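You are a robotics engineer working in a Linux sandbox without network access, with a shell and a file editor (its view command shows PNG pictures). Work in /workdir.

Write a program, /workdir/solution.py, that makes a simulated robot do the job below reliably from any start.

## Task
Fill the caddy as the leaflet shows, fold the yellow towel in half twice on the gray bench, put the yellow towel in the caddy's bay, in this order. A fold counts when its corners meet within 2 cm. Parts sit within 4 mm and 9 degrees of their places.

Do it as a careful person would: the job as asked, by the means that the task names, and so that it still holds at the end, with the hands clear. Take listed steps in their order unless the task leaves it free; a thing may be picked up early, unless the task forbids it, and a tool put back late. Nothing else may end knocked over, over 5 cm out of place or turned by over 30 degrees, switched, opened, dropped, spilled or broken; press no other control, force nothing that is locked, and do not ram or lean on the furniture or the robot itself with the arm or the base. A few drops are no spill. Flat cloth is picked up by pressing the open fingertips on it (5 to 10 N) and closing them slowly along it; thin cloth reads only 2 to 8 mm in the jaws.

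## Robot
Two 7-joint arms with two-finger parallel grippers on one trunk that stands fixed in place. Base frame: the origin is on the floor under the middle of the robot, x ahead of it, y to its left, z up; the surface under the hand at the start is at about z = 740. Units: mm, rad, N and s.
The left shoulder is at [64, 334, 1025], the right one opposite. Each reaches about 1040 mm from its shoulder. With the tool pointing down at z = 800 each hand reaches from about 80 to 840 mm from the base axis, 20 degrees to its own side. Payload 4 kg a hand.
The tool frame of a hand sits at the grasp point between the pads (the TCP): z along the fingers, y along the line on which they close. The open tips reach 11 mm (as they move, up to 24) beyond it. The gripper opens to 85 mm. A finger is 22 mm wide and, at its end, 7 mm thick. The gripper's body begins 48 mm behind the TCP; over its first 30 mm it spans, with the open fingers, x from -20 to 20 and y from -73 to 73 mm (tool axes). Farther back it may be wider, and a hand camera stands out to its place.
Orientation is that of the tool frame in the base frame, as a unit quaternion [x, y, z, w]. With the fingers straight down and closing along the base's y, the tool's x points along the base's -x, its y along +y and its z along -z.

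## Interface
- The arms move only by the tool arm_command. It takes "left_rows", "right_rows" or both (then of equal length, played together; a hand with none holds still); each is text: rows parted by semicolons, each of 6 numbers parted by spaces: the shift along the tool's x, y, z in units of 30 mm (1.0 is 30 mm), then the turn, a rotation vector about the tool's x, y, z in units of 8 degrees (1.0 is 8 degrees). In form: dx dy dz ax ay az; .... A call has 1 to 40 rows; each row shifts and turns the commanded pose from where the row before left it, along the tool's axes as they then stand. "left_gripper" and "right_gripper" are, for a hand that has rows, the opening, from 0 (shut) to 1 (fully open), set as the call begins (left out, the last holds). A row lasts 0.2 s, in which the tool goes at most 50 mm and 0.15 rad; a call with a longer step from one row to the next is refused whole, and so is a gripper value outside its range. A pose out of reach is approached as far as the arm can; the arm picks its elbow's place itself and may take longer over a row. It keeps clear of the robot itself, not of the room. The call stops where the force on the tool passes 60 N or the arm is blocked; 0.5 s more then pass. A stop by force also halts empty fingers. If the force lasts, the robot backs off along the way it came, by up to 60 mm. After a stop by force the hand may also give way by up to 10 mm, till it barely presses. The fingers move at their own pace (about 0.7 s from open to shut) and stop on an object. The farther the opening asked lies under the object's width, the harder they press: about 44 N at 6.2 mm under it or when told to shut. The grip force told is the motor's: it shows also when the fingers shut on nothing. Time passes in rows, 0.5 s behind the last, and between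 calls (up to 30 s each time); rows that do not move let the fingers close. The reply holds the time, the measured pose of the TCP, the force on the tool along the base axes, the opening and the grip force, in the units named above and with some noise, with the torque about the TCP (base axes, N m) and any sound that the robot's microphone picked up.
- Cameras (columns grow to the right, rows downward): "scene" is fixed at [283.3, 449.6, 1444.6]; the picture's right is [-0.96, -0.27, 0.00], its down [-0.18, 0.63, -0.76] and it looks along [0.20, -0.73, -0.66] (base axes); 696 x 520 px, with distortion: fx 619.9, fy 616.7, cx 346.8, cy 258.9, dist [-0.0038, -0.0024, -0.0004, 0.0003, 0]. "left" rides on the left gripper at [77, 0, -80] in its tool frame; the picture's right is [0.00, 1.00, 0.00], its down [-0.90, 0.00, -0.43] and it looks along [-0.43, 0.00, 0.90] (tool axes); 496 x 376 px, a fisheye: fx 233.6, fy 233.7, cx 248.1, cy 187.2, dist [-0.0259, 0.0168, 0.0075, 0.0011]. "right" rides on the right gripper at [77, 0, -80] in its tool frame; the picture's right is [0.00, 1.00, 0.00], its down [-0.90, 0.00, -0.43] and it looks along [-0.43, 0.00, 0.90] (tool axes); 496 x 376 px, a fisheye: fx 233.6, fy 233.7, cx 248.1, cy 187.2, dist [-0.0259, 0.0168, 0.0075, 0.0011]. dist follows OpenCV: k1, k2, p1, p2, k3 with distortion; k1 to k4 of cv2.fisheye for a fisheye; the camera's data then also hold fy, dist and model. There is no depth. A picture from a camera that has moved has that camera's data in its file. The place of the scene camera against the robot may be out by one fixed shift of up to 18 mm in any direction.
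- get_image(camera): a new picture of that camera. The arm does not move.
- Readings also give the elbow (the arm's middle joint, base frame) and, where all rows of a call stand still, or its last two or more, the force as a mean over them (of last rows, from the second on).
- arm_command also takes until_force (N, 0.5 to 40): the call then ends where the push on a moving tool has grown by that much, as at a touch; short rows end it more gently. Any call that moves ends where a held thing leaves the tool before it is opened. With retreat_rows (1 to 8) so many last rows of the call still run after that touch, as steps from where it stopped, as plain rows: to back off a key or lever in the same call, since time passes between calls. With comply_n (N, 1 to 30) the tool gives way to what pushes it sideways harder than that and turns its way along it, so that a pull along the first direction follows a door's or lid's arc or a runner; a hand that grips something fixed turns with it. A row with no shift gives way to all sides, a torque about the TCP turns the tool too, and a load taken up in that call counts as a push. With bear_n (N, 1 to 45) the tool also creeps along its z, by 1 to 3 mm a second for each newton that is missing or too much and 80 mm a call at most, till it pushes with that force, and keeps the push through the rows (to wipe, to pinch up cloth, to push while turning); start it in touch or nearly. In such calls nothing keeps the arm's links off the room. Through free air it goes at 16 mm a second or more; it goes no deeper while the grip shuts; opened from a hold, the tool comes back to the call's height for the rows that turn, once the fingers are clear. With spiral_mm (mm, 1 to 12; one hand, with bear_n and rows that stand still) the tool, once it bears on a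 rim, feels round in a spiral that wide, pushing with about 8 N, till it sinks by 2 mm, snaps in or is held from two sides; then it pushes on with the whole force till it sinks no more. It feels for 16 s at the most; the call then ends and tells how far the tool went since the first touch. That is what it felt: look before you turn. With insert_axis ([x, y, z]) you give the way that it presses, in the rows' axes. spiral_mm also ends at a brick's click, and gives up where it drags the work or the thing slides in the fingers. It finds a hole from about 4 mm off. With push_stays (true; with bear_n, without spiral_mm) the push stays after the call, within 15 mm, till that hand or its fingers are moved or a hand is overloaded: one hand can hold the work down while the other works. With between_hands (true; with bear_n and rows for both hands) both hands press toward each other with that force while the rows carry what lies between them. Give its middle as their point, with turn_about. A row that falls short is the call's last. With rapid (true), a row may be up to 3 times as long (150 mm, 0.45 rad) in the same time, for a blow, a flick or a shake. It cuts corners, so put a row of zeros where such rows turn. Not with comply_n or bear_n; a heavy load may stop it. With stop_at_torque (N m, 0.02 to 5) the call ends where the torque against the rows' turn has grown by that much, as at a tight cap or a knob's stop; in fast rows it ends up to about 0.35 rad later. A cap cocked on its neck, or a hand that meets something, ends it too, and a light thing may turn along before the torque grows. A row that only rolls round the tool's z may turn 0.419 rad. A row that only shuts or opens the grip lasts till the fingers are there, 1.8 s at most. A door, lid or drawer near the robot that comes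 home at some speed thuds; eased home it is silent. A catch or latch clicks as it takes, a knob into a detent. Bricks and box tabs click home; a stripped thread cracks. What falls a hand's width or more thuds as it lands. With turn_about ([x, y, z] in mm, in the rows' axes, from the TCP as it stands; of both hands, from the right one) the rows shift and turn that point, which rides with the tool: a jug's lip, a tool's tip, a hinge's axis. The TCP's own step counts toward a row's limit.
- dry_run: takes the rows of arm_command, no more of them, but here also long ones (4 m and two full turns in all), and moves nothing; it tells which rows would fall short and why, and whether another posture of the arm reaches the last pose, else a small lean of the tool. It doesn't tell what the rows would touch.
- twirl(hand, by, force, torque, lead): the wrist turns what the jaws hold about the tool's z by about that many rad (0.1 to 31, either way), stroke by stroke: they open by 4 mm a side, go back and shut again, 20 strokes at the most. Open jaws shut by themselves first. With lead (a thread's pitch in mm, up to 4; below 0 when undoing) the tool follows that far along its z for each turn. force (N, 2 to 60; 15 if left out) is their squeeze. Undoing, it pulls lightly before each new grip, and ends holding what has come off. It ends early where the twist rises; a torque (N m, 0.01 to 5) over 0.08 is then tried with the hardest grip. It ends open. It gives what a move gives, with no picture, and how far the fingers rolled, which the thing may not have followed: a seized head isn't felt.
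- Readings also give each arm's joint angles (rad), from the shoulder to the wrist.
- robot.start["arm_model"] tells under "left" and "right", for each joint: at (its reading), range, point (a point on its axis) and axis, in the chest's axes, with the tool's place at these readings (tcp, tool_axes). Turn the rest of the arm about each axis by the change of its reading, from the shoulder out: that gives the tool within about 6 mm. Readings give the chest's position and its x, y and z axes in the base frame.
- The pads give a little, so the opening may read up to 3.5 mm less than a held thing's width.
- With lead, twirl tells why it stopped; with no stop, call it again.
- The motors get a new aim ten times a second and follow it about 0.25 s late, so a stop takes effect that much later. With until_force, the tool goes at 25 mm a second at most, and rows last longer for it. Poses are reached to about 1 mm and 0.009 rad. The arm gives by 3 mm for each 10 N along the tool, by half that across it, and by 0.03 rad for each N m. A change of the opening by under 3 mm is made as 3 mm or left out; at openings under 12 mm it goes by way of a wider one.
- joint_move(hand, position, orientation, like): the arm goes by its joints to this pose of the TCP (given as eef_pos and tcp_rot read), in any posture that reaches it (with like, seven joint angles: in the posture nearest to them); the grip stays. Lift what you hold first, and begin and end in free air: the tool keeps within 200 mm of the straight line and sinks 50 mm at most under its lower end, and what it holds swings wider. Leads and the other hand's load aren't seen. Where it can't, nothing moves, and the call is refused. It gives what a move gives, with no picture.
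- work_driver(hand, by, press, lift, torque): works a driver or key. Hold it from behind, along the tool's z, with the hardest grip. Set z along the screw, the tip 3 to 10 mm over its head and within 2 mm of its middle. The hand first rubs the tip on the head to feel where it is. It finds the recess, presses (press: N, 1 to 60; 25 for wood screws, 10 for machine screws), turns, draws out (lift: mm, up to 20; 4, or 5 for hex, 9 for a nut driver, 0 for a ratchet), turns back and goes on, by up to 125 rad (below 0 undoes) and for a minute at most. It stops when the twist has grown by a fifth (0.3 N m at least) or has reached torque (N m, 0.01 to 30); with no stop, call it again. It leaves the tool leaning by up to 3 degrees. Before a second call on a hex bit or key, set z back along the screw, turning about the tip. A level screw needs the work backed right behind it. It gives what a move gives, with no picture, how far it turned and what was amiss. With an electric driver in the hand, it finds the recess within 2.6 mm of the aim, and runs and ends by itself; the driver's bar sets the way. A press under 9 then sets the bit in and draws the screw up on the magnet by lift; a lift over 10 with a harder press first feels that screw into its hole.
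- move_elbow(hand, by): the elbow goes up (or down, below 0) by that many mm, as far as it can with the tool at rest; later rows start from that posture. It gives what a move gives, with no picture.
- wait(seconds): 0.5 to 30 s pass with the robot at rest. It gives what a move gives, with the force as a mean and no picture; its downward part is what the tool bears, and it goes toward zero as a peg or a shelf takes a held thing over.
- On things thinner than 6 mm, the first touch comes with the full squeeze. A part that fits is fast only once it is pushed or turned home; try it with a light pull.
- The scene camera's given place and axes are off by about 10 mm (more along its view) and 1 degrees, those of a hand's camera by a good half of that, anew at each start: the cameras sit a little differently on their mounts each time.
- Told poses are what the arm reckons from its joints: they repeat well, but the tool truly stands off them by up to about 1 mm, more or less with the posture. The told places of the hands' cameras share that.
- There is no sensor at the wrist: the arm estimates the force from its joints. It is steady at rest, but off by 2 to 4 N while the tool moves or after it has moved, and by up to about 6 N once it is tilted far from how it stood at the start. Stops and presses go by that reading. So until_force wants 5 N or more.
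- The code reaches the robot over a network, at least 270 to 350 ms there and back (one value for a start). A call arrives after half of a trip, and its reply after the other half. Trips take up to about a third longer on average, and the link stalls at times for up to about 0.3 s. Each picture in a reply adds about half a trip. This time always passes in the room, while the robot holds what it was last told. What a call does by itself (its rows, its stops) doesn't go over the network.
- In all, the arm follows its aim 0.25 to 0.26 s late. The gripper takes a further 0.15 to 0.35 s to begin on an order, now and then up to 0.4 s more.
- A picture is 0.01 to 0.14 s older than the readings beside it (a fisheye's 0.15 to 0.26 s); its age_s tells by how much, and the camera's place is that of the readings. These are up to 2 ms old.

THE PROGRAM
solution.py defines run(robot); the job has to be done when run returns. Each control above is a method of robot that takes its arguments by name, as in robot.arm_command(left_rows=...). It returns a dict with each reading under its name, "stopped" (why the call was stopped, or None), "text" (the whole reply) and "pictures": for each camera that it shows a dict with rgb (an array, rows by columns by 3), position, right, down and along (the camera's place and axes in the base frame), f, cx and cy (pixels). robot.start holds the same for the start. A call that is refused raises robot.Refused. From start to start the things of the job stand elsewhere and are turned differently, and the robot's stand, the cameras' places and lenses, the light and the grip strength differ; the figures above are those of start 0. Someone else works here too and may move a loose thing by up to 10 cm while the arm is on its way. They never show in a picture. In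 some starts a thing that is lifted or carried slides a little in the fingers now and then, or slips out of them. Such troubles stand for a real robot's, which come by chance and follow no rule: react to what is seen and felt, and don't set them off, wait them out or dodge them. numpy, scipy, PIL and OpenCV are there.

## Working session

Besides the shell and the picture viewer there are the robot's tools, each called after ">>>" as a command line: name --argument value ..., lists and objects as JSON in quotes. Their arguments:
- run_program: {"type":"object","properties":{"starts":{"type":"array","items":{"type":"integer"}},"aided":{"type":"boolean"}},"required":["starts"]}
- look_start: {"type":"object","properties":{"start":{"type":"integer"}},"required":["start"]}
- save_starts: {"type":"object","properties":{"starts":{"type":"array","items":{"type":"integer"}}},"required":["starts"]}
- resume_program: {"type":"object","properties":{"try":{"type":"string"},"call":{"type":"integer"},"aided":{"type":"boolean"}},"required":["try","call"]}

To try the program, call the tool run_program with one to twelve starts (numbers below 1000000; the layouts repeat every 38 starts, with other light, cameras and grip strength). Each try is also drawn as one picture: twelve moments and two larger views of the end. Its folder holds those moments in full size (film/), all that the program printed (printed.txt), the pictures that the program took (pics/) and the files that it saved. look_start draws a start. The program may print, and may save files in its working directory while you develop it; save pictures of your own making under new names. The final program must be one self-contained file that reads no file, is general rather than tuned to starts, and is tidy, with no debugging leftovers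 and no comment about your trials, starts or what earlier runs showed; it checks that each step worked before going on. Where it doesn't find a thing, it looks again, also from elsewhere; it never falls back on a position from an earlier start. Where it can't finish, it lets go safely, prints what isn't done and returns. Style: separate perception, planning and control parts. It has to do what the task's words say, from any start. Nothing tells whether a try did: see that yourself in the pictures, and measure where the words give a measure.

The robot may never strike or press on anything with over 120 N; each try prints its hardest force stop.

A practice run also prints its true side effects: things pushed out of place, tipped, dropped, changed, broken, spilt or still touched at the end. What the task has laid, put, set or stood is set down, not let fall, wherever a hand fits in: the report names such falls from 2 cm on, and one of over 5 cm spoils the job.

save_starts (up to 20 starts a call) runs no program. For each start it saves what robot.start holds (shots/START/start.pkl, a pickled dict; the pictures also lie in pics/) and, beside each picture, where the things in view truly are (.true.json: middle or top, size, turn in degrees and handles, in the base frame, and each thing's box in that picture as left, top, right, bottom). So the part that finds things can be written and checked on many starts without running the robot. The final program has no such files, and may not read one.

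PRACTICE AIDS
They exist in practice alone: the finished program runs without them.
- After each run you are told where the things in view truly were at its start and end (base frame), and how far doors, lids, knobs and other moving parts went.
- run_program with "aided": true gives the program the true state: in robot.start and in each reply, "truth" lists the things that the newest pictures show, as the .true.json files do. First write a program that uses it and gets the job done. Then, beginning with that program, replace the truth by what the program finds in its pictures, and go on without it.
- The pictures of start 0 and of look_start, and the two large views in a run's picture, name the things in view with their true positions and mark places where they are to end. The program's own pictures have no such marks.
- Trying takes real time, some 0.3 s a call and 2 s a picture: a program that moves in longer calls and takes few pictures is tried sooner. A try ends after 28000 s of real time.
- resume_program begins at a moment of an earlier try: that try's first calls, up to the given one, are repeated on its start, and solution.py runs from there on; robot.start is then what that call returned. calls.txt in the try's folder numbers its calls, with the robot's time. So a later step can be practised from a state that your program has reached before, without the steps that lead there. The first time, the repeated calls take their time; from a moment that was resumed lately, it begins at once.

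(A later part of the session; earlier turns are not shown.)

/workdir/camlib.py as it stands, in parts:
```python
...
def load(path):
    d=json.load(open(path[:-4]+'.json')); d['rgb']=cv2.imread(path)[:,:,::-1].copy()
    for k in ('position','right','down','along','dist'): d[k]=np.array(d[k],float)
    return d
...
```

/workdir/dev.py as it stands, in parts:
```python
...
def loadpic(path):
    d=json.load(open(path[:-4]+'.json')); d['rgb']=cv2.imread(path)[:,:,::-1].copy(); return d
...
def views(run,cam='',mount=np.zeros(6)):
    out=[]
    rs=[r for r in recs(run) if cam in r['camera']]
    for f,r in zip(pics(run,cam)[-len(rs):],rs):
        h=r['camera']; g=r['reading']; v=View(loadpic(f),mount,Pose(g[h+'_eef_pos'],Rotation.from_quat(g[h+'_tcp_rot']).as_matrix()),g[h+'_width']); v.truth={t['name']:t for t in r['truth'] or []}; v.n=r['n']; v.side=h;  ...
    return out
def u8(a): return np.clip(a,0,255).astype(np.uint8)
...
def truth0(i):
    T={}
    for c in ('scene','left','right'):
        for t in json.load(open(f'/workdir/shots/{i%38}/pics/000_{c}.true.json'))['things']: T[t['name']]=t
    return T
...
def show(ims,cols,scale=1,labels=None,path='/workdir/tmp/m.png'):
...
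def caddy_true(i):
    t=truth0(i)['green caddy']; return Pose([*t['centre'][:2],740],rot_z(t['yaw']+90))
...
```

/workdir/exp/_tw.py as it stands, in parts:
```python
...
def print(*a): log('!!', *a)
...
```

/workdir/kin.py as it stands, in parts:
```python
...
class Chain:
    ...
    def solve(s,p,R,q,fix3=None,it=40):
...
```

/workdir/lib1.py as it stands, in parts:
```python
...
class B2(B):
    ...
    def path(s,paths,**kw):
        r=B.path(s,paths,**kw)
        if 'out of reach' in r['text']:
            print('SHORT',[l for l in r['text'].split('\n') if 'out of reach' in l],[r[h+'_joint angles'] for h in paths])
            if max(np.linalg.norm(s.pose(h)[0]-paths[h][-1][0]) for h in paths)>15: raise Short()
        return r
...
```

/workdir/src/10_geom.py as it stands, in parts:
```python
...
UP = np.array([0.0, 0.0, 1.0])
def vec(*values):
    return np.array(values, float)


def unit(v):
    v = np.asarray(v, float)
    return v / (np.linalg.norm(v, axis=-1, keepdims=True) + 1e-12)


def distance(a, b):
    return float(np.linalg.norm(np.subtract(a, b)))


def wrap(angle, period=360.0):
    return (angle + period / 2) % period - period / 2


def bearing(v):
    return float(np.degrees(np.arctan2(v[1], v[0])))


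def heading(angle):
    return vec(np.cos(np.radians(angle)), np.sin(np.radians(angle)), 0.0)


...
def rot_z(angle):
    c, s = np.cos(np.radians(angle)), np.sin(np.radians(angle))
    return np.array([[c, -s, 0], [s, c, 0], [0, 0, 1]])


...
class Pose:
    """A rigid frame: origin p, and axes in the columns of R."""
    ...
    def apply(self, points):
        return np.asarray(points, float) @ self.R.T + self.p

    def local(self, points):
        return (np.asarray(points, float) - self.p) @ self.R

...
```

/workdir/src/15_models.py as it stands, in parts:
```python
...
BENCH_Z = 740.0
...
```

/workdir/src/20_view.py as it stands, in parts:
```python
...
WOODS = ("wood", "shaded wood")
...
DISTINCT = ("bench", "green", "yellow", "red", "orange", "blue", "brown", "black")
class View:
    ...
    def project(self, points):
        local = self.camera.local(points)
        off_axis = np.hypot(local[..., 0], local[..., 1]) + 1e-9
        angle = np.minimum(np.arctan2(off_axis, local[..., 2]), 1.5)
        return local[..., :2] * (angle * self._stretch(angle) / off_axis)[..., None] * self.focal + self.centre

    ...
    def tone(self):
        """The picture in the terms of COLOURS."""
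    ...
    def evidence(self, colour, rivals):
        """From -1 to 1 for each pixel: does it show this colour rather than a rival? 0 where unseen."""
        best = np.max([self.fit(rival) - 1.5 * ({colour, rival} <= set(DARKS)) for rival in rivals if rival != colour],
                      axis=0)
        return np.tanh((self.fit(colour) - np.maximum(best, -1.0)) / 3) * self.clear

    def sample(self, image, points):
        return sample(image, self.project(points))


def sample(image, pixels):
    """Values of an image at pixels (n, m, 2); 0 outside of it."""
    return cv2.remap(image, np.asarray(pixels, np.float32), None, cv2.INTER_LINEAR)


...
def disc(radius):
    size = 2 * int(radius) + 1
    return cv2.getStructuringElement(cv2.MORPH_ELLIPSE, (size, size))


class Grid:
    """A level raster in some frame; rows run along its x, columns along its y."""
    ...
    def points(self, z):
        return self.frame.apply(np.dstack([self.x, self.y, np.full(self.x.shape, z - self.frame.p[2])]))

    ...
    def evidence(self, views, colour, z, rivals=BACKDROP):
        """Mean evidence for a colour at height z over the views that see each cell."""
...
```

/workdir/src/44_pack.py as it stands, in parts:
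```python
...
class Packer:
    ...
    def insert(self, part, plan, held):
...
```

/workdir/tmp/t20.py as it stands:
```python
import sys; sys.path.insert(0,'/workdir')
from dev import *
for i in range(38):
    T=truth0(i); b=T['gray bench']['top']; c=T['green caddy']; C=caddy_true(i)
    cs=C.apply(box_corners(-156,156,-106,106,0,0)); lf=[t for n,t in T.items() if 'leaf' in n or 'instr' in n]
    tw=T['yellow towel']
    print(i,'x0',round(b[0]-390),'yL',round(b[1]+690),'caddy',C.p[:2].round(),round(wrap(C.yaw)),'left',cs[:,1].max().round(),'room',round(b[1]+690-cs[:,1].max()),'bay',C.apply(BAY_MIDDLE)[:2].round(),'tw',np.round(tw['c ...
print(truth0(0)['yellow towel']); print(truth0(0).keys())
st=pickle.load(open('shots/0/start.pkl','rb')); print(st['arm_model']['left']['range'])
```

View /workdir/start0/pics/000_scene.png

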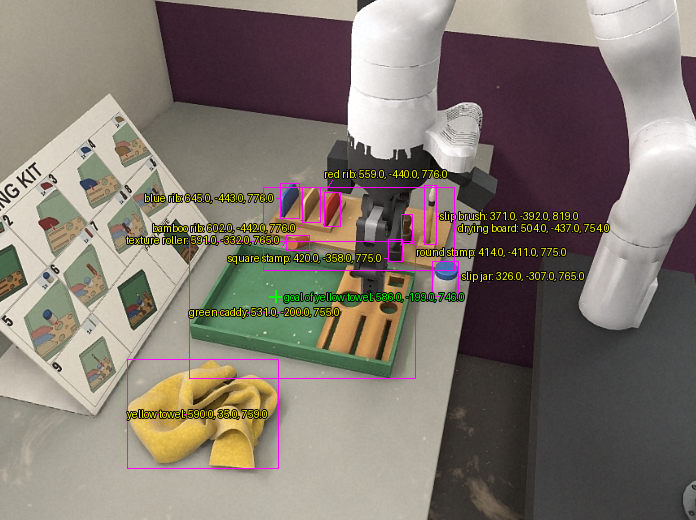

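```bash
cd /workdir && ls runs/008_start7 runs/010_start7 runs/013_start29 runs/014_start11; for r in 004_start7 005_start7 006_start7 007_start7 008_start7 009_start7 010_start7 012_start29 013_start29 014_start11; do echo $r $(ls runs/$r/pics | wc -l) $(wc -l < runs/$r/calls.txt); done; cat vw.py; python3 tmp/t20.py 2>&1 | cut -c1-170 | head -12
```

```text
runs/008_start7:
calls.txt
film
film.png
log.txt
pics
printed.txt
solution.py

runs/010_start7:
calls.txt
film
film.png
log.txt
pics
printed.txt
solution.py

runs/013_start29:
calls.txt
film
film.png
log.txt
pics
printed.txt
rec.pkl
solution.py

runs/014_start11:
calls.txt
film
film.png
log.txt
pics
printed.txt
rec.pkl
solution.py
004_start7 20 17
005_start7 18 22
006_start7 30 39
007_start7 8 8
008_start7 22 25
009_start7 8 41
010_start7 8 48
012_start29 6 1
013_start29 20 20
014_start11 64 76
import sys
from dev import *
V=views(sys.argv[1]); cols=int(sys.argv[2]) if len(sys.argv)>2 else 4
if len(sys.argv)>3: V=eval('V['+sys.argv[3]+']') if ':' in sys.argv[3] else [v for v in V if v.n in eval(sys.argv[3]+',')]
show([v.rgb[:330,28:468] for v in V],cols,min(1.3,1400/cols/440),[f'{v.side[0]}{v.n}' for v in V])
0 x0 295 yL 570 caddy [ 531. -200.] 1 left -91.0 room 661 bay [ 586. -199.] tw [590.  35.] []
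1 x0 245 yL 470 caddy [ 492. -258.] 10 left -127.0 room 597 bay [ 546. -248.] tw [488. -94.] []
2 x0 245 yL 420 caddy [ 509. -322.] -3 left -208.0 room 628 bay [ 564. -325.] tw [471. -54.] [(array([ 824., -253.]), -80.0)]
3 x0 345 yL 570 caddy [ 558. -109.] -17 left 38.0 room 532 bay [ 611. -125.] tw [668.  41.] []
4 x0 195 yL 570 caddy [ 421. -172.] -3 left -58.0 room 628 bay [ 476. -175.] tw [418.  70.] [(array([ 769., -122.]), -96.0)]
5 x0 245 yL 420 caddy [ 455. -274.] 8 left -147.0 room 567 bay [ 509. -266.] tw [522. -87.] []
6 x0 245 yL 470 caddy [ 516. -273.] -3 left -159.0 room 629 bay [ 571. -276.] tw [454.  -5.] []
7 x0 345 yL 520 caddy [ 610. -217.] 6 left -95.0 room 615 bay [ 665. -211.] tw [596.  51.] []
8 x0 395 yL 420 caddy [ 664. -323.] -6 left -201.0 room 621 bay [ 719. -329.] tw [696. -34.] []
9 x0 295 yL 470 caddy [ 516. -207.] 10 left -76.0 room 546 bay [ 570. -197.] tw [600. -42.] [(array([ 875., -238.]), -84.0)]
10 x0 395 yL 520 caddy [ 598. -179.] 0 left -73.0 room 593 bay [ 653. -179.] tw [616.  -7.] []
11 x0 345 yL 520 caddy [ 601. -213.] -3 left -99.0 room 619 bay [ 656. -216.] tw [555.  72.] []
```

```bash
cd /workdir && cat runs/008_start7/solution.py | tail -60; cat runs/008_start7/log.txt | grep '^!!' | cut -c1-220; echo; tail -45 runs/010_start7/solution.py; grep '^!!' runs/010_start7/log.txt | cut -c1-220
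```

```text
def run2(b,ws,**kw): return b.path({h:[w[h] for w in ws] for h in ('left','right')},**kw)
def pinch3(b,h,xy,yaw,opening=0.5,force=8,z0=785,pitch=0):
    R=ori(yaw,pitch)
    b.go(h,[xy[0],xy[1],850],R,grip=opening)
    b.go(h,[xy[0],xy[1],z0],R)
    b.go(h,[xy[0],xy[1],750],R,until_force=6,step=10)
    b.still(h,4,grip=0,bear_n=force)
    print('pinch',h,b.r[h+'_width'],b.r[h+'_finger_force'])
def take_lowest(b,h,ztip):
    y=YAW[h]; R=ori(y,90); o=other(h); top=b.pose(o)[0]; side=dirv(y+90)
    b.travel(h,V(top[0],top[1],ztip+24)-190*dirv(y)-55*side,R)
    O,d=lowest_ray(b.look(h),top)
    z=O[2]+d[2]*np.linalg.norm((top-O)[:2])/np.linalg.norm(d[:2])
    if abs(z-ztip)>30:
        b.rel(o,[0,0,min(ztip-z,20)],tail=4); O,d=lowest_ray(b.look(h),top)
    rs=[(O,d)]; top=b.pose(o)[0]
    b.rel(h,110*side,tail=1); rs.append(lowest_ray(b.look(h),top))
    k,gap=meet(rs); print('tip',k,gap)
    b.go(h,k+V(0,0,24)-80*dirv(y),R,tail=1); rs.append(lowest_ray(b.look(h),top))
    k,gap=meet(rs); print('tip',k,gap,'hang',np.linalg.norm(k-top))
    b.go(h,k+V(0,0,24)-3*dirv(y),R,step=25,tail=1)
    b.still(h,1,grip=0); b.look(h); print('grab',b.r[h+'_width'],b.r[h+'_finger_force'])
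    return np.linalg.norm(b.pose(h)[0]-top)
def swing(b,M,L,pitch):
    pl,pr=b.pose('left')[0],b.pose('right')[0]; ws=[]; u0=(pl-pr)/np.linalg.norm(pl-pr)
    P0={h:np.degrees(np.arccos(-b.pose(h)[1][2,2])) for h in YAW}
    for a in (0.25,0.5,0.75,1):
        u=u0*(1-a)+a*V(0,1,0); u/=np.linalg.norm(u); m=(pl+pr)/2*(1-a)+a*M
        ws.append({h:(m+s*u*L/2,ori(YAW[h],P0[h]*(1-a)+a*pitch)) for h,s in (('left',1),('right',-1))})
    return ws
def run(robot):
    b=B2(robot)
    t=b.thing('yellow towel'); c=np.array(t['centre'])
    bench=b.thing('gray bench')['top']; cad=b.thing('green caddy')['centre']
    X=bench[0]-200; Y0=cad[1]+106+70; Yc=Y0+170
    C=V(540,Yc-60,0)
    R=ori(-90); b.travel('left',V(c[0],c[1]+20,960),R)
    out=towel_outline(b.look('left'),c)
    hull=cv2.convexHull(out.astype(np.float32),returnPoints=False)[:,0]
    i=min(hull,key=lambda i:bisector(out,i)[1])
    d,a=bisector(out,i); print('vertex',out[i],a)
    pinch3(b,'left',out[i]+20*d,near_yaw(ang(d),-150),0.5)
    p=b.pose('left')[0]
    b.path({'left':[(p+V(0,0,100),None),(C+V(0,0,1050),ori(-110,25)),(C+V(0,0,1370),ori(-70,65))]},tail=3,left_gripper=0)
    h='right'
    for it in range(4):
        L=take_lowest(b,h,1000 if h=='right' else 915); print('L',L)
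        if L>335: break
        run2(b,swing(b,C+V(0,0,1200),L*0.8,55))
        o=other(h)
        b.still(o,2,grip=1); b.rel(o,-130*dirv(YAW[o])+V(0,0,0))
        b.go(h,C+V(0,0,1290 if h=='right' else 1370),ori(YAW[h],50 if h=='right' else 65),tail=3)
        h=o
    def both(x,z,L,pitch=15): return {'left':(V(x,Yc+L/2,z),ori(-80,pitch)),'right':(V(x,Yc-L/2,z),ori(80,pitch))}
    run2(b,swing(b,V(540,Yc,1100),L-15,45)+[both(X+130,1020,L,30)],tail=2); b.look('right')
    run2(b,[both(X+130,975,L,25),both(X+40,930,L),both(X-90,810,L),both(X-150,785,L)],step=30,tail=2)
    b.still('right',2,grip=0.6)
    b.rel('right',[0,-30,120])
    b.go('right',[X-60,Yc-90,1000],ori(80,5),grip=1,tail=1)
    out=towel_outline(b.look('right'),[X,Yc])

    A=sum(np.eye(3)-np.outer(d,d) for o,d in rs); B_=sum((np.eye(3)-np.outer(d,d))@o for o,d in rs)
    p=np.linalg.solve(A,B_); return p,max(np.linalg.norm(np.cross(p-o,d)) for o,d in rs)
YAW={'left':-70,'right':70}
def other(h): return 'left' if h=='right' else 'right'
def run2(b,ws,**kw): return b.path({h:[w[h] for w in ws] for h in ('left','right')},**kw)
def pinch3(b,h,xy,yaw,opening=0.5,force=8,z0=785,pitch=0):
    R=ori(yaw,pitch)
    b.go(h,[xy[0],xy[1],850],R,grip=opening)
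    b.go(h,[xy[0],xy[1],z0],R)
    b.go(h,[xy[0],xy[1],750],R,until_force=6,step=10)
    b.still(h,4,grip=0,bear_n=force)
    print('pinch',h,b.r[h+'_width'],b.r[h+'_finger_force'])
def take_lowest(b,h,ztip):
    y=YAW[h]; R=ori(y,90); o=other(h); top=b.pose(o)[0]; side=dirv(y+90)
    b.travel(h,V(top[0],top[1],ztip+24)-190*dirv(y)-55*side,R)
    O,d=lowest_ray(b.look(h),top)
    z=O[2]+d[2]*np.linalg.norm((top-O)[:2])/np.linalg.norm(d[:2])
    if abs(z-ztip)>30:
        b.rel(o,[0,0,min(ztip-z,20)],tail=4); O,d=lowest_ray(b.look(h),top)
    rs=[(O,d)]; top=b.pose(o)[0]
    b.rel(h,110*side,tail=1); rs.append(lowest_ray(b.look(h),top))
    k,gap=meet(rs); print('tip',k,gap)
    b.go(h,k+V(0,0,24)-80*dirv(y),R,tail=1); rs.append(lowest_ray(b.look(h),top))
    k,gap=meet(rs); print('tip',k,gap,'hang',np.linalg.norm(k-top))
    b.go(h,k+V(0,0,24)-3*dirv(y),R,step=25,tail=1)
    b.still(h,1,grip=0); b.look(h); print('grab',b.r[h+'_width'],b.r[h+'_finger_force'])
    return np.linalg.norm(b.pose(h)[0]-top)
def swing(b,M,L,pitch):
    pl,pr=b.pose('left')[0],b.pose('right')[0]; ws=[]; u0=(pl-pr)/np.linalg.norm(pl-pr)
    P0={h:np.degrees(np.arccos(-b.pose(h)[1][2,2])) for h in YAW}
    for a in (0.25,0.5,0.75,1):
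        u=u0*(1-a)+a*V(0,1,0); u/=np.linalg.norm(u); m=(pl+pr)/2*(1-a)+a*M
        ws.append({h:(m+s*u*L/2,ori(YAW[h],P0[h]*(1-a)+a*pitch)) for h,s in (('left',1),('right',-1))})
    return ws
def run(robot):
    b=B2(robot)
    X=535; Yc=131; L=286
    def both(x,z,L,pitch=15,lean=0): return {'left':(V(x,Yc+L/2,z),Ry(-lean)@ori(-90,pitch)),'right':(V(x,Yc-L/2,z),Ry(-lean)@ori(90,pitch))}
    run2(b,[both(X+200,1050,L,20,35),both(X+200,1030,L,20,35)],tail=2); b.look('right')
    run2(b,[both(X+110,980,L,20,35),both(X-90,800,L,10,25),both(X-140,772,L,10,20)],step=30,tail=2)
    b.look('right')
    run2(b,[both(X-140,772,L,10,20)],left_gripper=0.3,right_gripper=0.3,tail=3)
    run2(b,[both(X-170,830,L+20,10,10),both(X-160,1000,L+300,10)])
    b.go('left',[X-30,Yc+20,1060],ori(-90,0),grip=1,tail=1)
    out=towel_outline(b.look('left'),[X,Yc])
```

View /workdir/runs/008_start7/film.png

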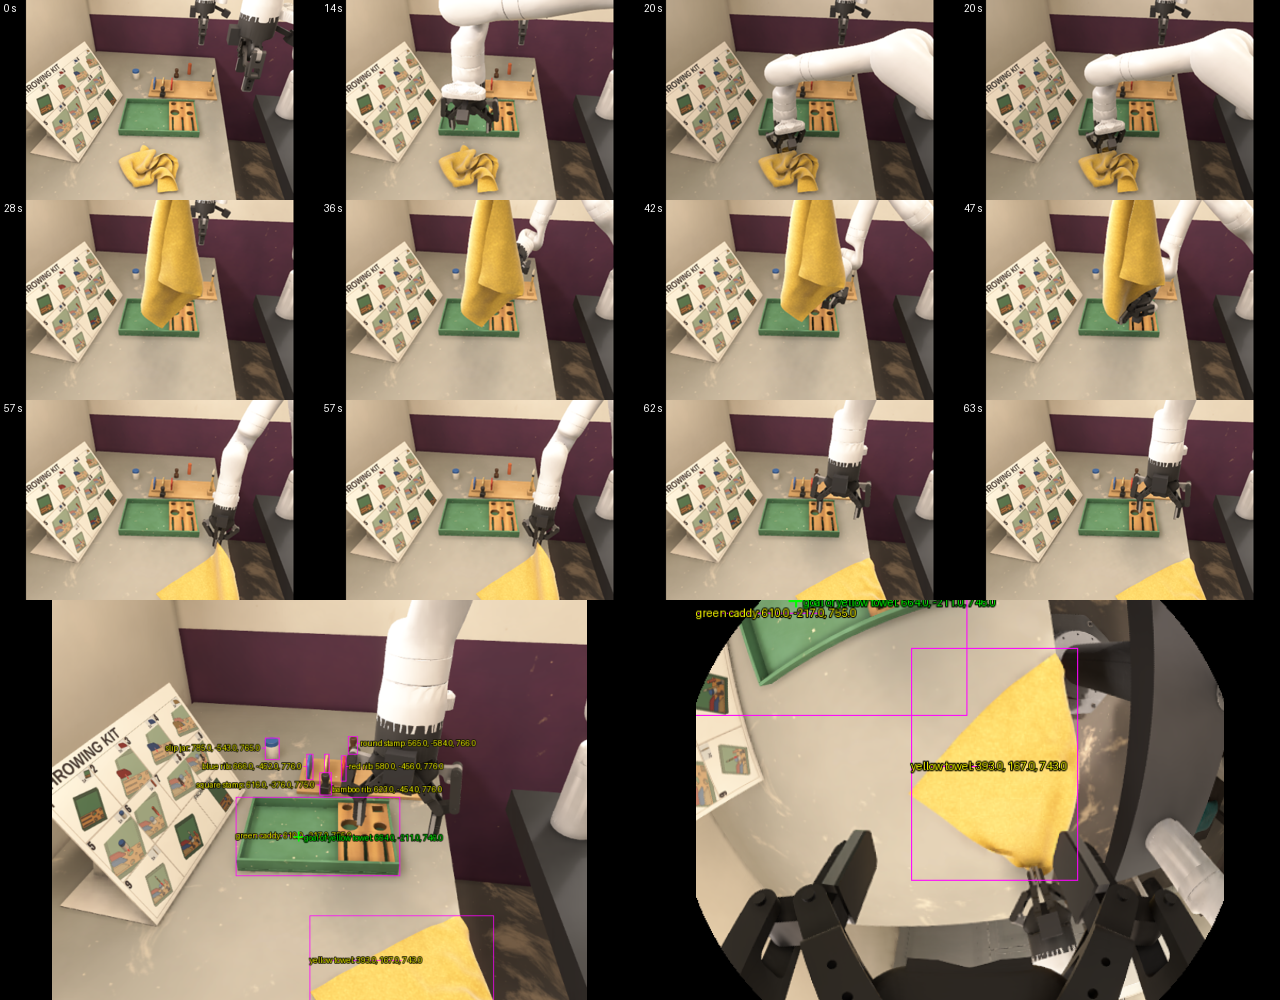

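```bash
cd /workdir && cat > tmp/a1.py <<'E'
import sys; sys.path.insert(0,'/workdir')
from dev import *
ims=[]
for i in (4,13,20,3):
    d=loadpic(f'shots/{i}/pics/000_scene.png'); ims.append(d['rgb'])
    R=np.array([d['right'],d['down'],d['along']]).T; p=np.array(d['position'])
    print(i,p,[ (t['name'],t.get('top')) for t in json.load(open(f'shots/{i}/pics/000_scene.true.json'))['things'] if 'top' in t])
show(ims,2,0.9)
d=loadpic('start0/pics/000_scene.png'); R=np.array([d['right'],d['down'],d['along']]).T; p=np.array(d['position'])
def ray(u,v): return R@vec((u-d['cx'])/d['f'],(v-d['cy'])/d['f'],1)
for z in (700,720,740,760):
    print(z,[ (p+ray(u,v)*(z-p[2])/ray(u,v)[2])[:2].round() for u,v in ((612,308),(535,170),(527,515))])
print(truth0(0)['yellow towel'])
E
python3 tmp/a1.py; sed -n 120,150p src/34_grips.py
```

```text
4 [  97.5  -64.9 1789.8] [('gray bench', [585.0, -120.0, 740.0]), ("caddy's bay", [476.0, -175.0, 746.0])]
13 [-100.9  197.9 1522.2] [('gray bench', [585.0, -170.0, 740.0]), ("caddy's bay", [523.0, -148.0, 746.0])]
20 [ 123.8   59.3 1623.7] [('gray bench', [585.0, -270.0, 740.0]), ("caddy's bay", [507.0, -304.0, 746.0])]
3 [ -89.4  563.  2243.2] [('gray bench', [735.0, -120.0, 740.0]), ("caddy's bay", [611.0, -125.0, 746.0])]
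700 [array([  50., -376.]), array([ 195., -776.]), array([168.,  30.])]
720 [array([  57., -354.]), array([ 197., -743.]), array([171.,  41.])]
740 [array([  63., -331.]), array([ 200., -710.]), array([174.,  53.])]
760 [array([  69., -309.]), array([ 202., -677.]), array([177.,  64.])]
{'name': 'yellow towel', 'centre': [590.0, 35.0, 759.0], 'corners': [[517.0, -13.0, 764.0], [636.0, -60.0, 741.0], [706.0, 59.0, 741.0], [504.0, 102.0, 760.0]], 'top_z': 795.0, 'own_corners': [[549.0, 31.0, 741.0], [504.0, 102.0, 760.0], [660.0, 35.0, 741.0], [636.0, -60.0, 741.0]], 'lies_open': 0.27, 'box': [446, 154, 502, 229]}
                target, placing = best_target(reach, reliefs[0], grip, targets, q)
                if cost + placing < best.cost:
                    best = Transfer(grip, start, target, cost + placing)
    return best if best.grip else None


def centred(part, held, grip):
    """A part's pose in the tool frame once the closing pads have centred and squared it."""
    closing, axis = vec(0, 1, 0), held.R[:, 2]
    on_faces = part.is_blade or abs(axis @ closing) > 0.9
    across = held.R @ grip.tool.R[:, 1] if on_faces else unit(closing - axis * (axis @ closing))
    pads = held.apply(grip.tool.apply(vec(0, 0, 12)))
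    return held.turned(rot_vector(swing_between(across, closing)), pads).shifted(-pads[1] * closing)


def vantage(reach, relief, point, camera, now, facing=None):
    """A tool pose with the camera at or near a place from which it sees a point well, or None."""
    inward = unit(at_height(reach.shoulder - camera, 0))
    poses, costs = [], []
    for pull, turn, lean in itertools.product((0, 60, 130, 220), range(-180, 180, 15), range(0, 61, 10)):
        R, place = hand_down(turn, lean), camera + pull * inward
        aim = np.degrees(np.arccos(np.clip(R @ CAMERA_AIM @ unit(point - place), -1, 1)))
        if aim < 24:
            poses.append(Pose(place - R @ CAMERA_AT, R))
            costs.append(pull / 30 + (aim / 16) ** 2 + (0 if facing is None else abs(wrap(turn - facing)) / 15))
    cost, q = posture_cost(reach, poses)
    cost = cost + costs + 0.3 * np.abs(q - now)[:, 4:].sum(axis=1)
    cost[relief.rise(poses, np.vstack(hand_points(FULL_OPENING)))[-1] > -20] = np.inf
    return poses[cost.argmin()] if np.isfinite(cost.min()) else None
```

View /workdir/tmp/m.png

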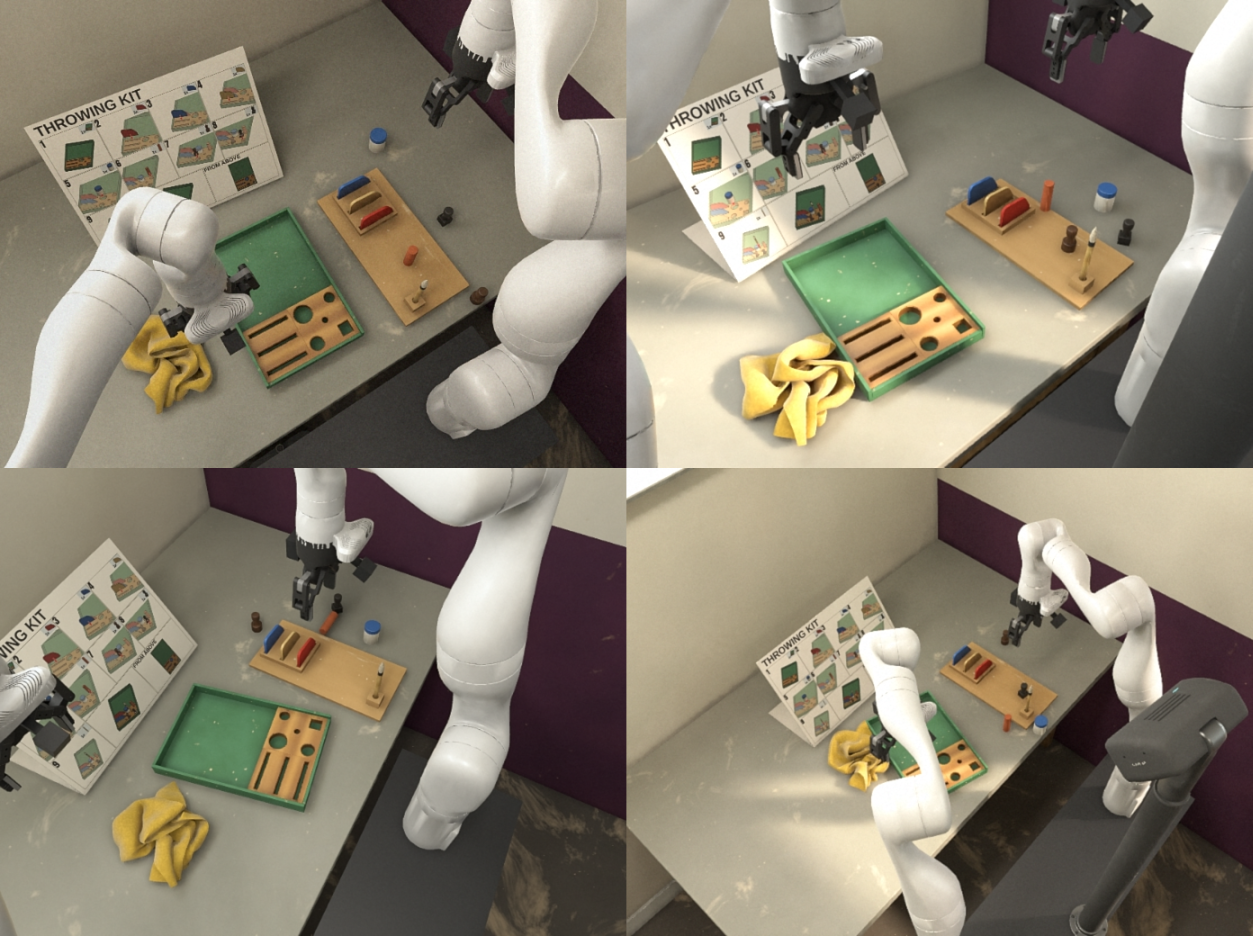

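```bash
cd /workdir && cat > src/28_towel.py <<'E'
# ============================================================================
# Perception: the towel
# ============================================================================

class Outline:
    """The towel's border as seen from above, as points round it."""

    def __init__(self, border, cut):
        self.border = border
        self.cut = cut  # the points at which it runs out of sight
        moments = cv2.moments(np.float32(border[:, :2]))
        self.area = moments["m00"]
        self.middle = vec(moments["m10"] / self.area, moments["m01"] / self.area, BENCH_Z)

    def farthest_from(self, point):
        return self.border[np.linalg.norm(self.border - point, axis=1).argmax()]

    def farthest_along(self, direction):
        return self.border[(self.border @ heading(direction)).argmax()]

    def inward(self, point):
        """The direction into the cloth from a point on the border."""
        index = np.linalg.norm(self.border - point, axis=1).argmin()
        around = np.roll(self.border, 25 - index, axis=0)[:51]
        chord = around[-12:].mean(axis=0) - around[:12].mean(axis=0)
        return bearing(chord) + 90

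    def side(self, frame, half):
        """The straight line, as a point and its outward normal, along the side at x = half[0] of a frame."""
        x, y, _ = frame.local(self.border).T
        on_side = (x > 0) & (np.abs(y) < half[1] - 16)
        slope, offset = least_squares(lambda line: np.polyval(line, y[on_side]) - x[on_side], [0, half[0]],
                                      loss="soft_l1").x
        return frame.apply(vec(offset, 0, 0)), frame.R @ unit(vec(1, -slope, 0))

    def panel(self, direction):
        """The four-sided figure that fits the border, facing about in a direction."""
        centre, size, turn = cv2.minAreaRect(np.float32(self.border[:, :2]))
        first = round(wrap(direction - turn) / 90)
        sides = [self.side(Pose([*centre, BENCH_Z], rot_z(turn + 90 * k)), np.roll(size, k) / 2)
                 for k in range(first, first + 4)]
        corners = [np.linalg.solve([n, m, UP], [n @ p, m @ q, BENCH_Z])
                   for (p, n), (q, m) in zip(sides, sides[1:] + sides[:1])]
        stray = np.max([(self.border - p) @ n for p, n in sides], axis=0)
        blunt = [np.linalg.norm(self.border - corner, axis=1).min() for corner in corners]
        return Panel(np.array(corners), float(np.abs(stray).max()), max(blunt))


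@dataclass
class Panel:
    """Cloth that lies as a rectangle, more or less."""
    corners: np.ndarray  # far left, near left, near right, far right
    stray: float         # how far the border leaves its sides
    blunt: float         # how far the cloth falls short of its corners

    @property
    def middle(self):
        return self.corners.mean(axis=0)

    @property
    def flanks(self):
        """The middles of its left and right sides."""
        return self.corners[:2].mean(axis=0), self.corners[2:].mean(axis=0)

    @property
    def direction(self):
        return bearing(self.corners[0] - self.corners[1] + self.corners[3] - self.corners[2])

    @property
    def lengths(self):
        """The lengths of its left and right sides."""
        return vec(distance(*self.corners[:2]), distance(*self.corners[2:]))

    @property
    def widths(self):
        """The lengths of its far and near sides."""
        return vec(distance(*self.corners[::3]), distance(*self.corners[1:3]))


def find_towel(views, bench, height):
    """The outline of the towel, taken to lie this high over the bench, or None."""
    x0, _, y0, y1 = bench
    grid = Grid(x0 - 30, x0 + 620, y0 + 350, y1 + 30, 1.5)
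    level = BENCH_Z + height
    yellow = np.uint8(grid.evidence(views, "yellow", level, DISTINCT + WOODS + ("white",)) > 0)
    yellow = cv2.morphologyEx(cv2.morphologyEx(yellow, cv2.MORPH_OPEN, disc(1)), cv2.MORPH_CLOSE, disc(3))
    contours = cv2.findContours(yellow, cv2.RETR_EXTERNAL, cv2.CHAIN_APPROX_NONE)[0]
    contour = max(contours, key=cv2.contourArea, default=None)
    if contour is None or cv2.contourArea(contour) * grid.step ** 2 < 4000:
        return None
    columns, rows = contour[:, 0].T
    border = grid.points(BENCH_Z)[rows, columns]
    unseen = np.max([view.sample(view.clear, grid.points(level)) for view in views], axis=0) < 0.5
    return Outline(border, border[cv2.dilate(np.uint8(unseen), disc(3))[rows, columns] > 0])
E
cat > tmp/a2.py <<'E'
import sys; sys.path.insert(0,'/workdir')
from dev import *
ims=[];L=[]
def drawo(v,o,h):
    im=u8(v.rgb).copy()
    if o: cv2.polylines(im,[np.round(v.project(o.border+h*UP)*16).astype(np.int32)],True,(255,0,255),1,cv2.LINE_AA,4)
    return im
for r in sorted(glob.glob('runs/011_*')):
    st=int(r.split('start')[1]); V=views(r[5:],'right'); T=truth0(st); b=T['gray bench']['top']; be=(b[0]-390,0,b[1]-690,b[1]+690)
    v=V[4]; o=find_towel([v],be,15); ims.append(drawo(v,o,15)); L.append(f'{st} {o and round(o.area)} {o and len(o.cut)}')
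show(ims,4,0.68,L)
E
python3 tmp/a2.py
```

```text
Traceback (most recent call last):
  File "/workdir/tmp/a2.py", line 9, in <module>
    st=int(r.split('start')[1]); V=views(r[5:],'right'); T=truth0(st); b=T['gray bench']['top']; be=(b[0]-390,0,b[1]-690,b[1]+690)
                                                                         ~^^^^^^^^^^^^^^
KeyError: 'gray bench'
```

View /workdir/tmp/m.png

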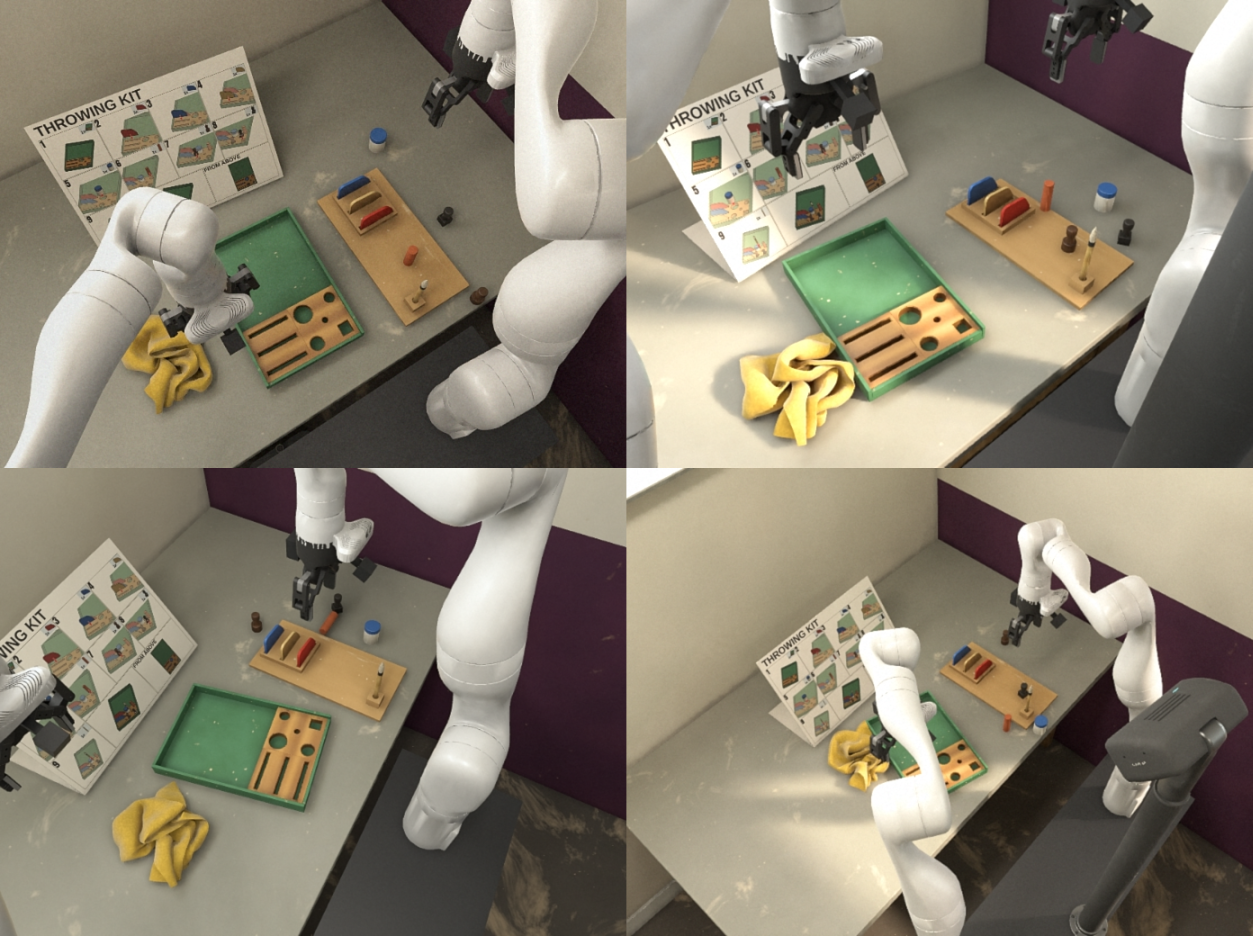

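```bash
cd /workdir && cat >> dev.py <<'E'
def bench_true(i):
    T=truth0(i)
    if 'gray bench' not in T:
        return (345.,1125.,-860.,520.)
    b=T['gray bench']['top']; return (b[0]-390,b[0]+390,b[1]-690,b[1]+690)
def drawo(v,o,h=3):
    im=u8(v.rgb).copy()
    if o: cv2.polylines(im,[np.round(v.project(o.border+h*UP)*16).astype(np.int32)],True,(255,0,255),1,cv2.LINE_AA,4)
    return im
E
cat > tmp/a2.py <<'E'
import sys; sys.path.insert(0,'/workdir')
from dev import *
ims=[];L=[]
print([(i,caddy_true(i).p[:2].round().tolist()) for i in range(38) if 'gray bench' not in truth0(i)])
for r in sorted(glob.glob('runs/011_*')):
    st=int(r.split('start')[1]); V=views(r[5:],'right')
    v=V[4]; o=find_towel([v],bench_true(st),15); ims.append(drawo(v,o,15)); L.append(f'{st} {o and round(o.area)} {o and len(o.cut)}')
show(ims,4,0.62,L)
E
python3 tmp/a2.py
```

```text
[(21, [605.0, -115.0]), (24, [480.0, -236.0])]
```

View /workdir/tmp/m.png

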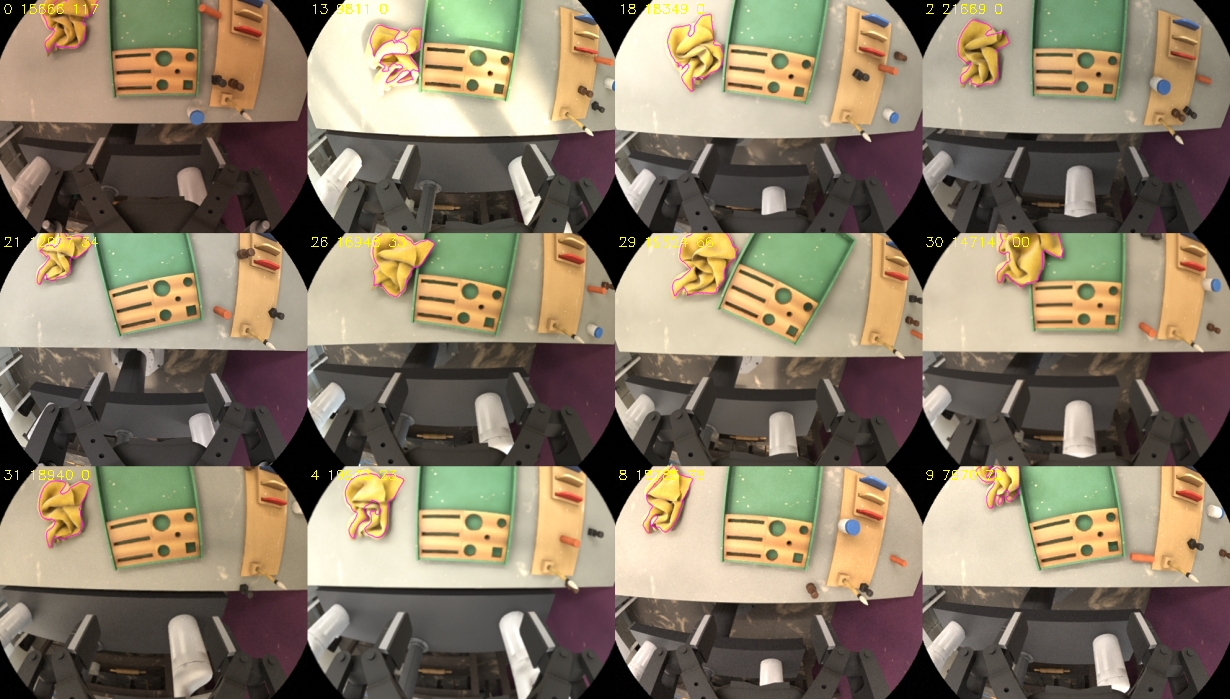

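```bash
cd /workdir && cat > tmp/a3.py <<'E'
import sys; sys.path.insert(0,'/workdir')
from dev import *
ims=[]
for st,box in ((13,(90,30)),(4,(50,0)),(9,(90,0))):
    v=views(f'011_start{st}','right')[4]; x,y=box
    c=v.rgb[y:y+130,x:x+130]; ims.append(c)
    t=v.tone[y:y+130,x:x+130]
    ims.append(np.clip(-t[...,1]*300,0,255)); ims.append(np.clip((-t[...,1]-1.5*np.abs(t[...,0]-0.05))*400+60,0,255))
    if st==13:
        print(v.rgb[90,90:200:4].astype(int).T); print(v.rgb[110,90:200:4].astype(int).T)
show(ims,3,2.2)
# saturation in hand pictures of all shots
for i in range(38):
    d=loadpic(f'shots/{i}/pics/000_left.png'); s=(d['rgb'].min(axis=2)>250).mean(); s2=(d['rgb'][...,:2].min(axis=2)>250).mean()
    if s2>0.01: print(i,round(s,3),round(s2,3),end='; ')
E
python3 tmp/a3.py
```

```text
[[255 252 255 255 242 255 255 255 246 255 255 225 165 228 250 251 247 222 195 147  71  77  75 141  94 226 243 250]
 [255 252 255 255 217 254 255 255 220 216 212 166 113 175 203 204 193 171 152 117  56  64  66 177  83 177 190 199]
 [223 206 204 218 134 190 229 235 116  87  83  57  27  69  77  78  74  68  67  69  41  48  49 133  41 122 135 138]]
[[255 254 251 229 255 206 182 204 236 255 255 255 255 181 161 227 225 255 249 255 255 254 149 155 198 174 207 190]
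 [255 253 243 216 255 182 151 168 215 255 255 255 255 162 130 180 179 228 242 255 251 242 131 196 159 123 162 147]
 [230 226 210 186 242 124 101 110 135 202 193 196 211 132  86 100  71 105 135 165 141 119  69 137 103  68 103  93]]
10 0.001 0.024; 16 0.039 0.097; 18 0.0 0.015; 25 0.0 0.092; 30 0.003 0.02; 34 0.005 0.021; 35 0.006 0.023; 
```

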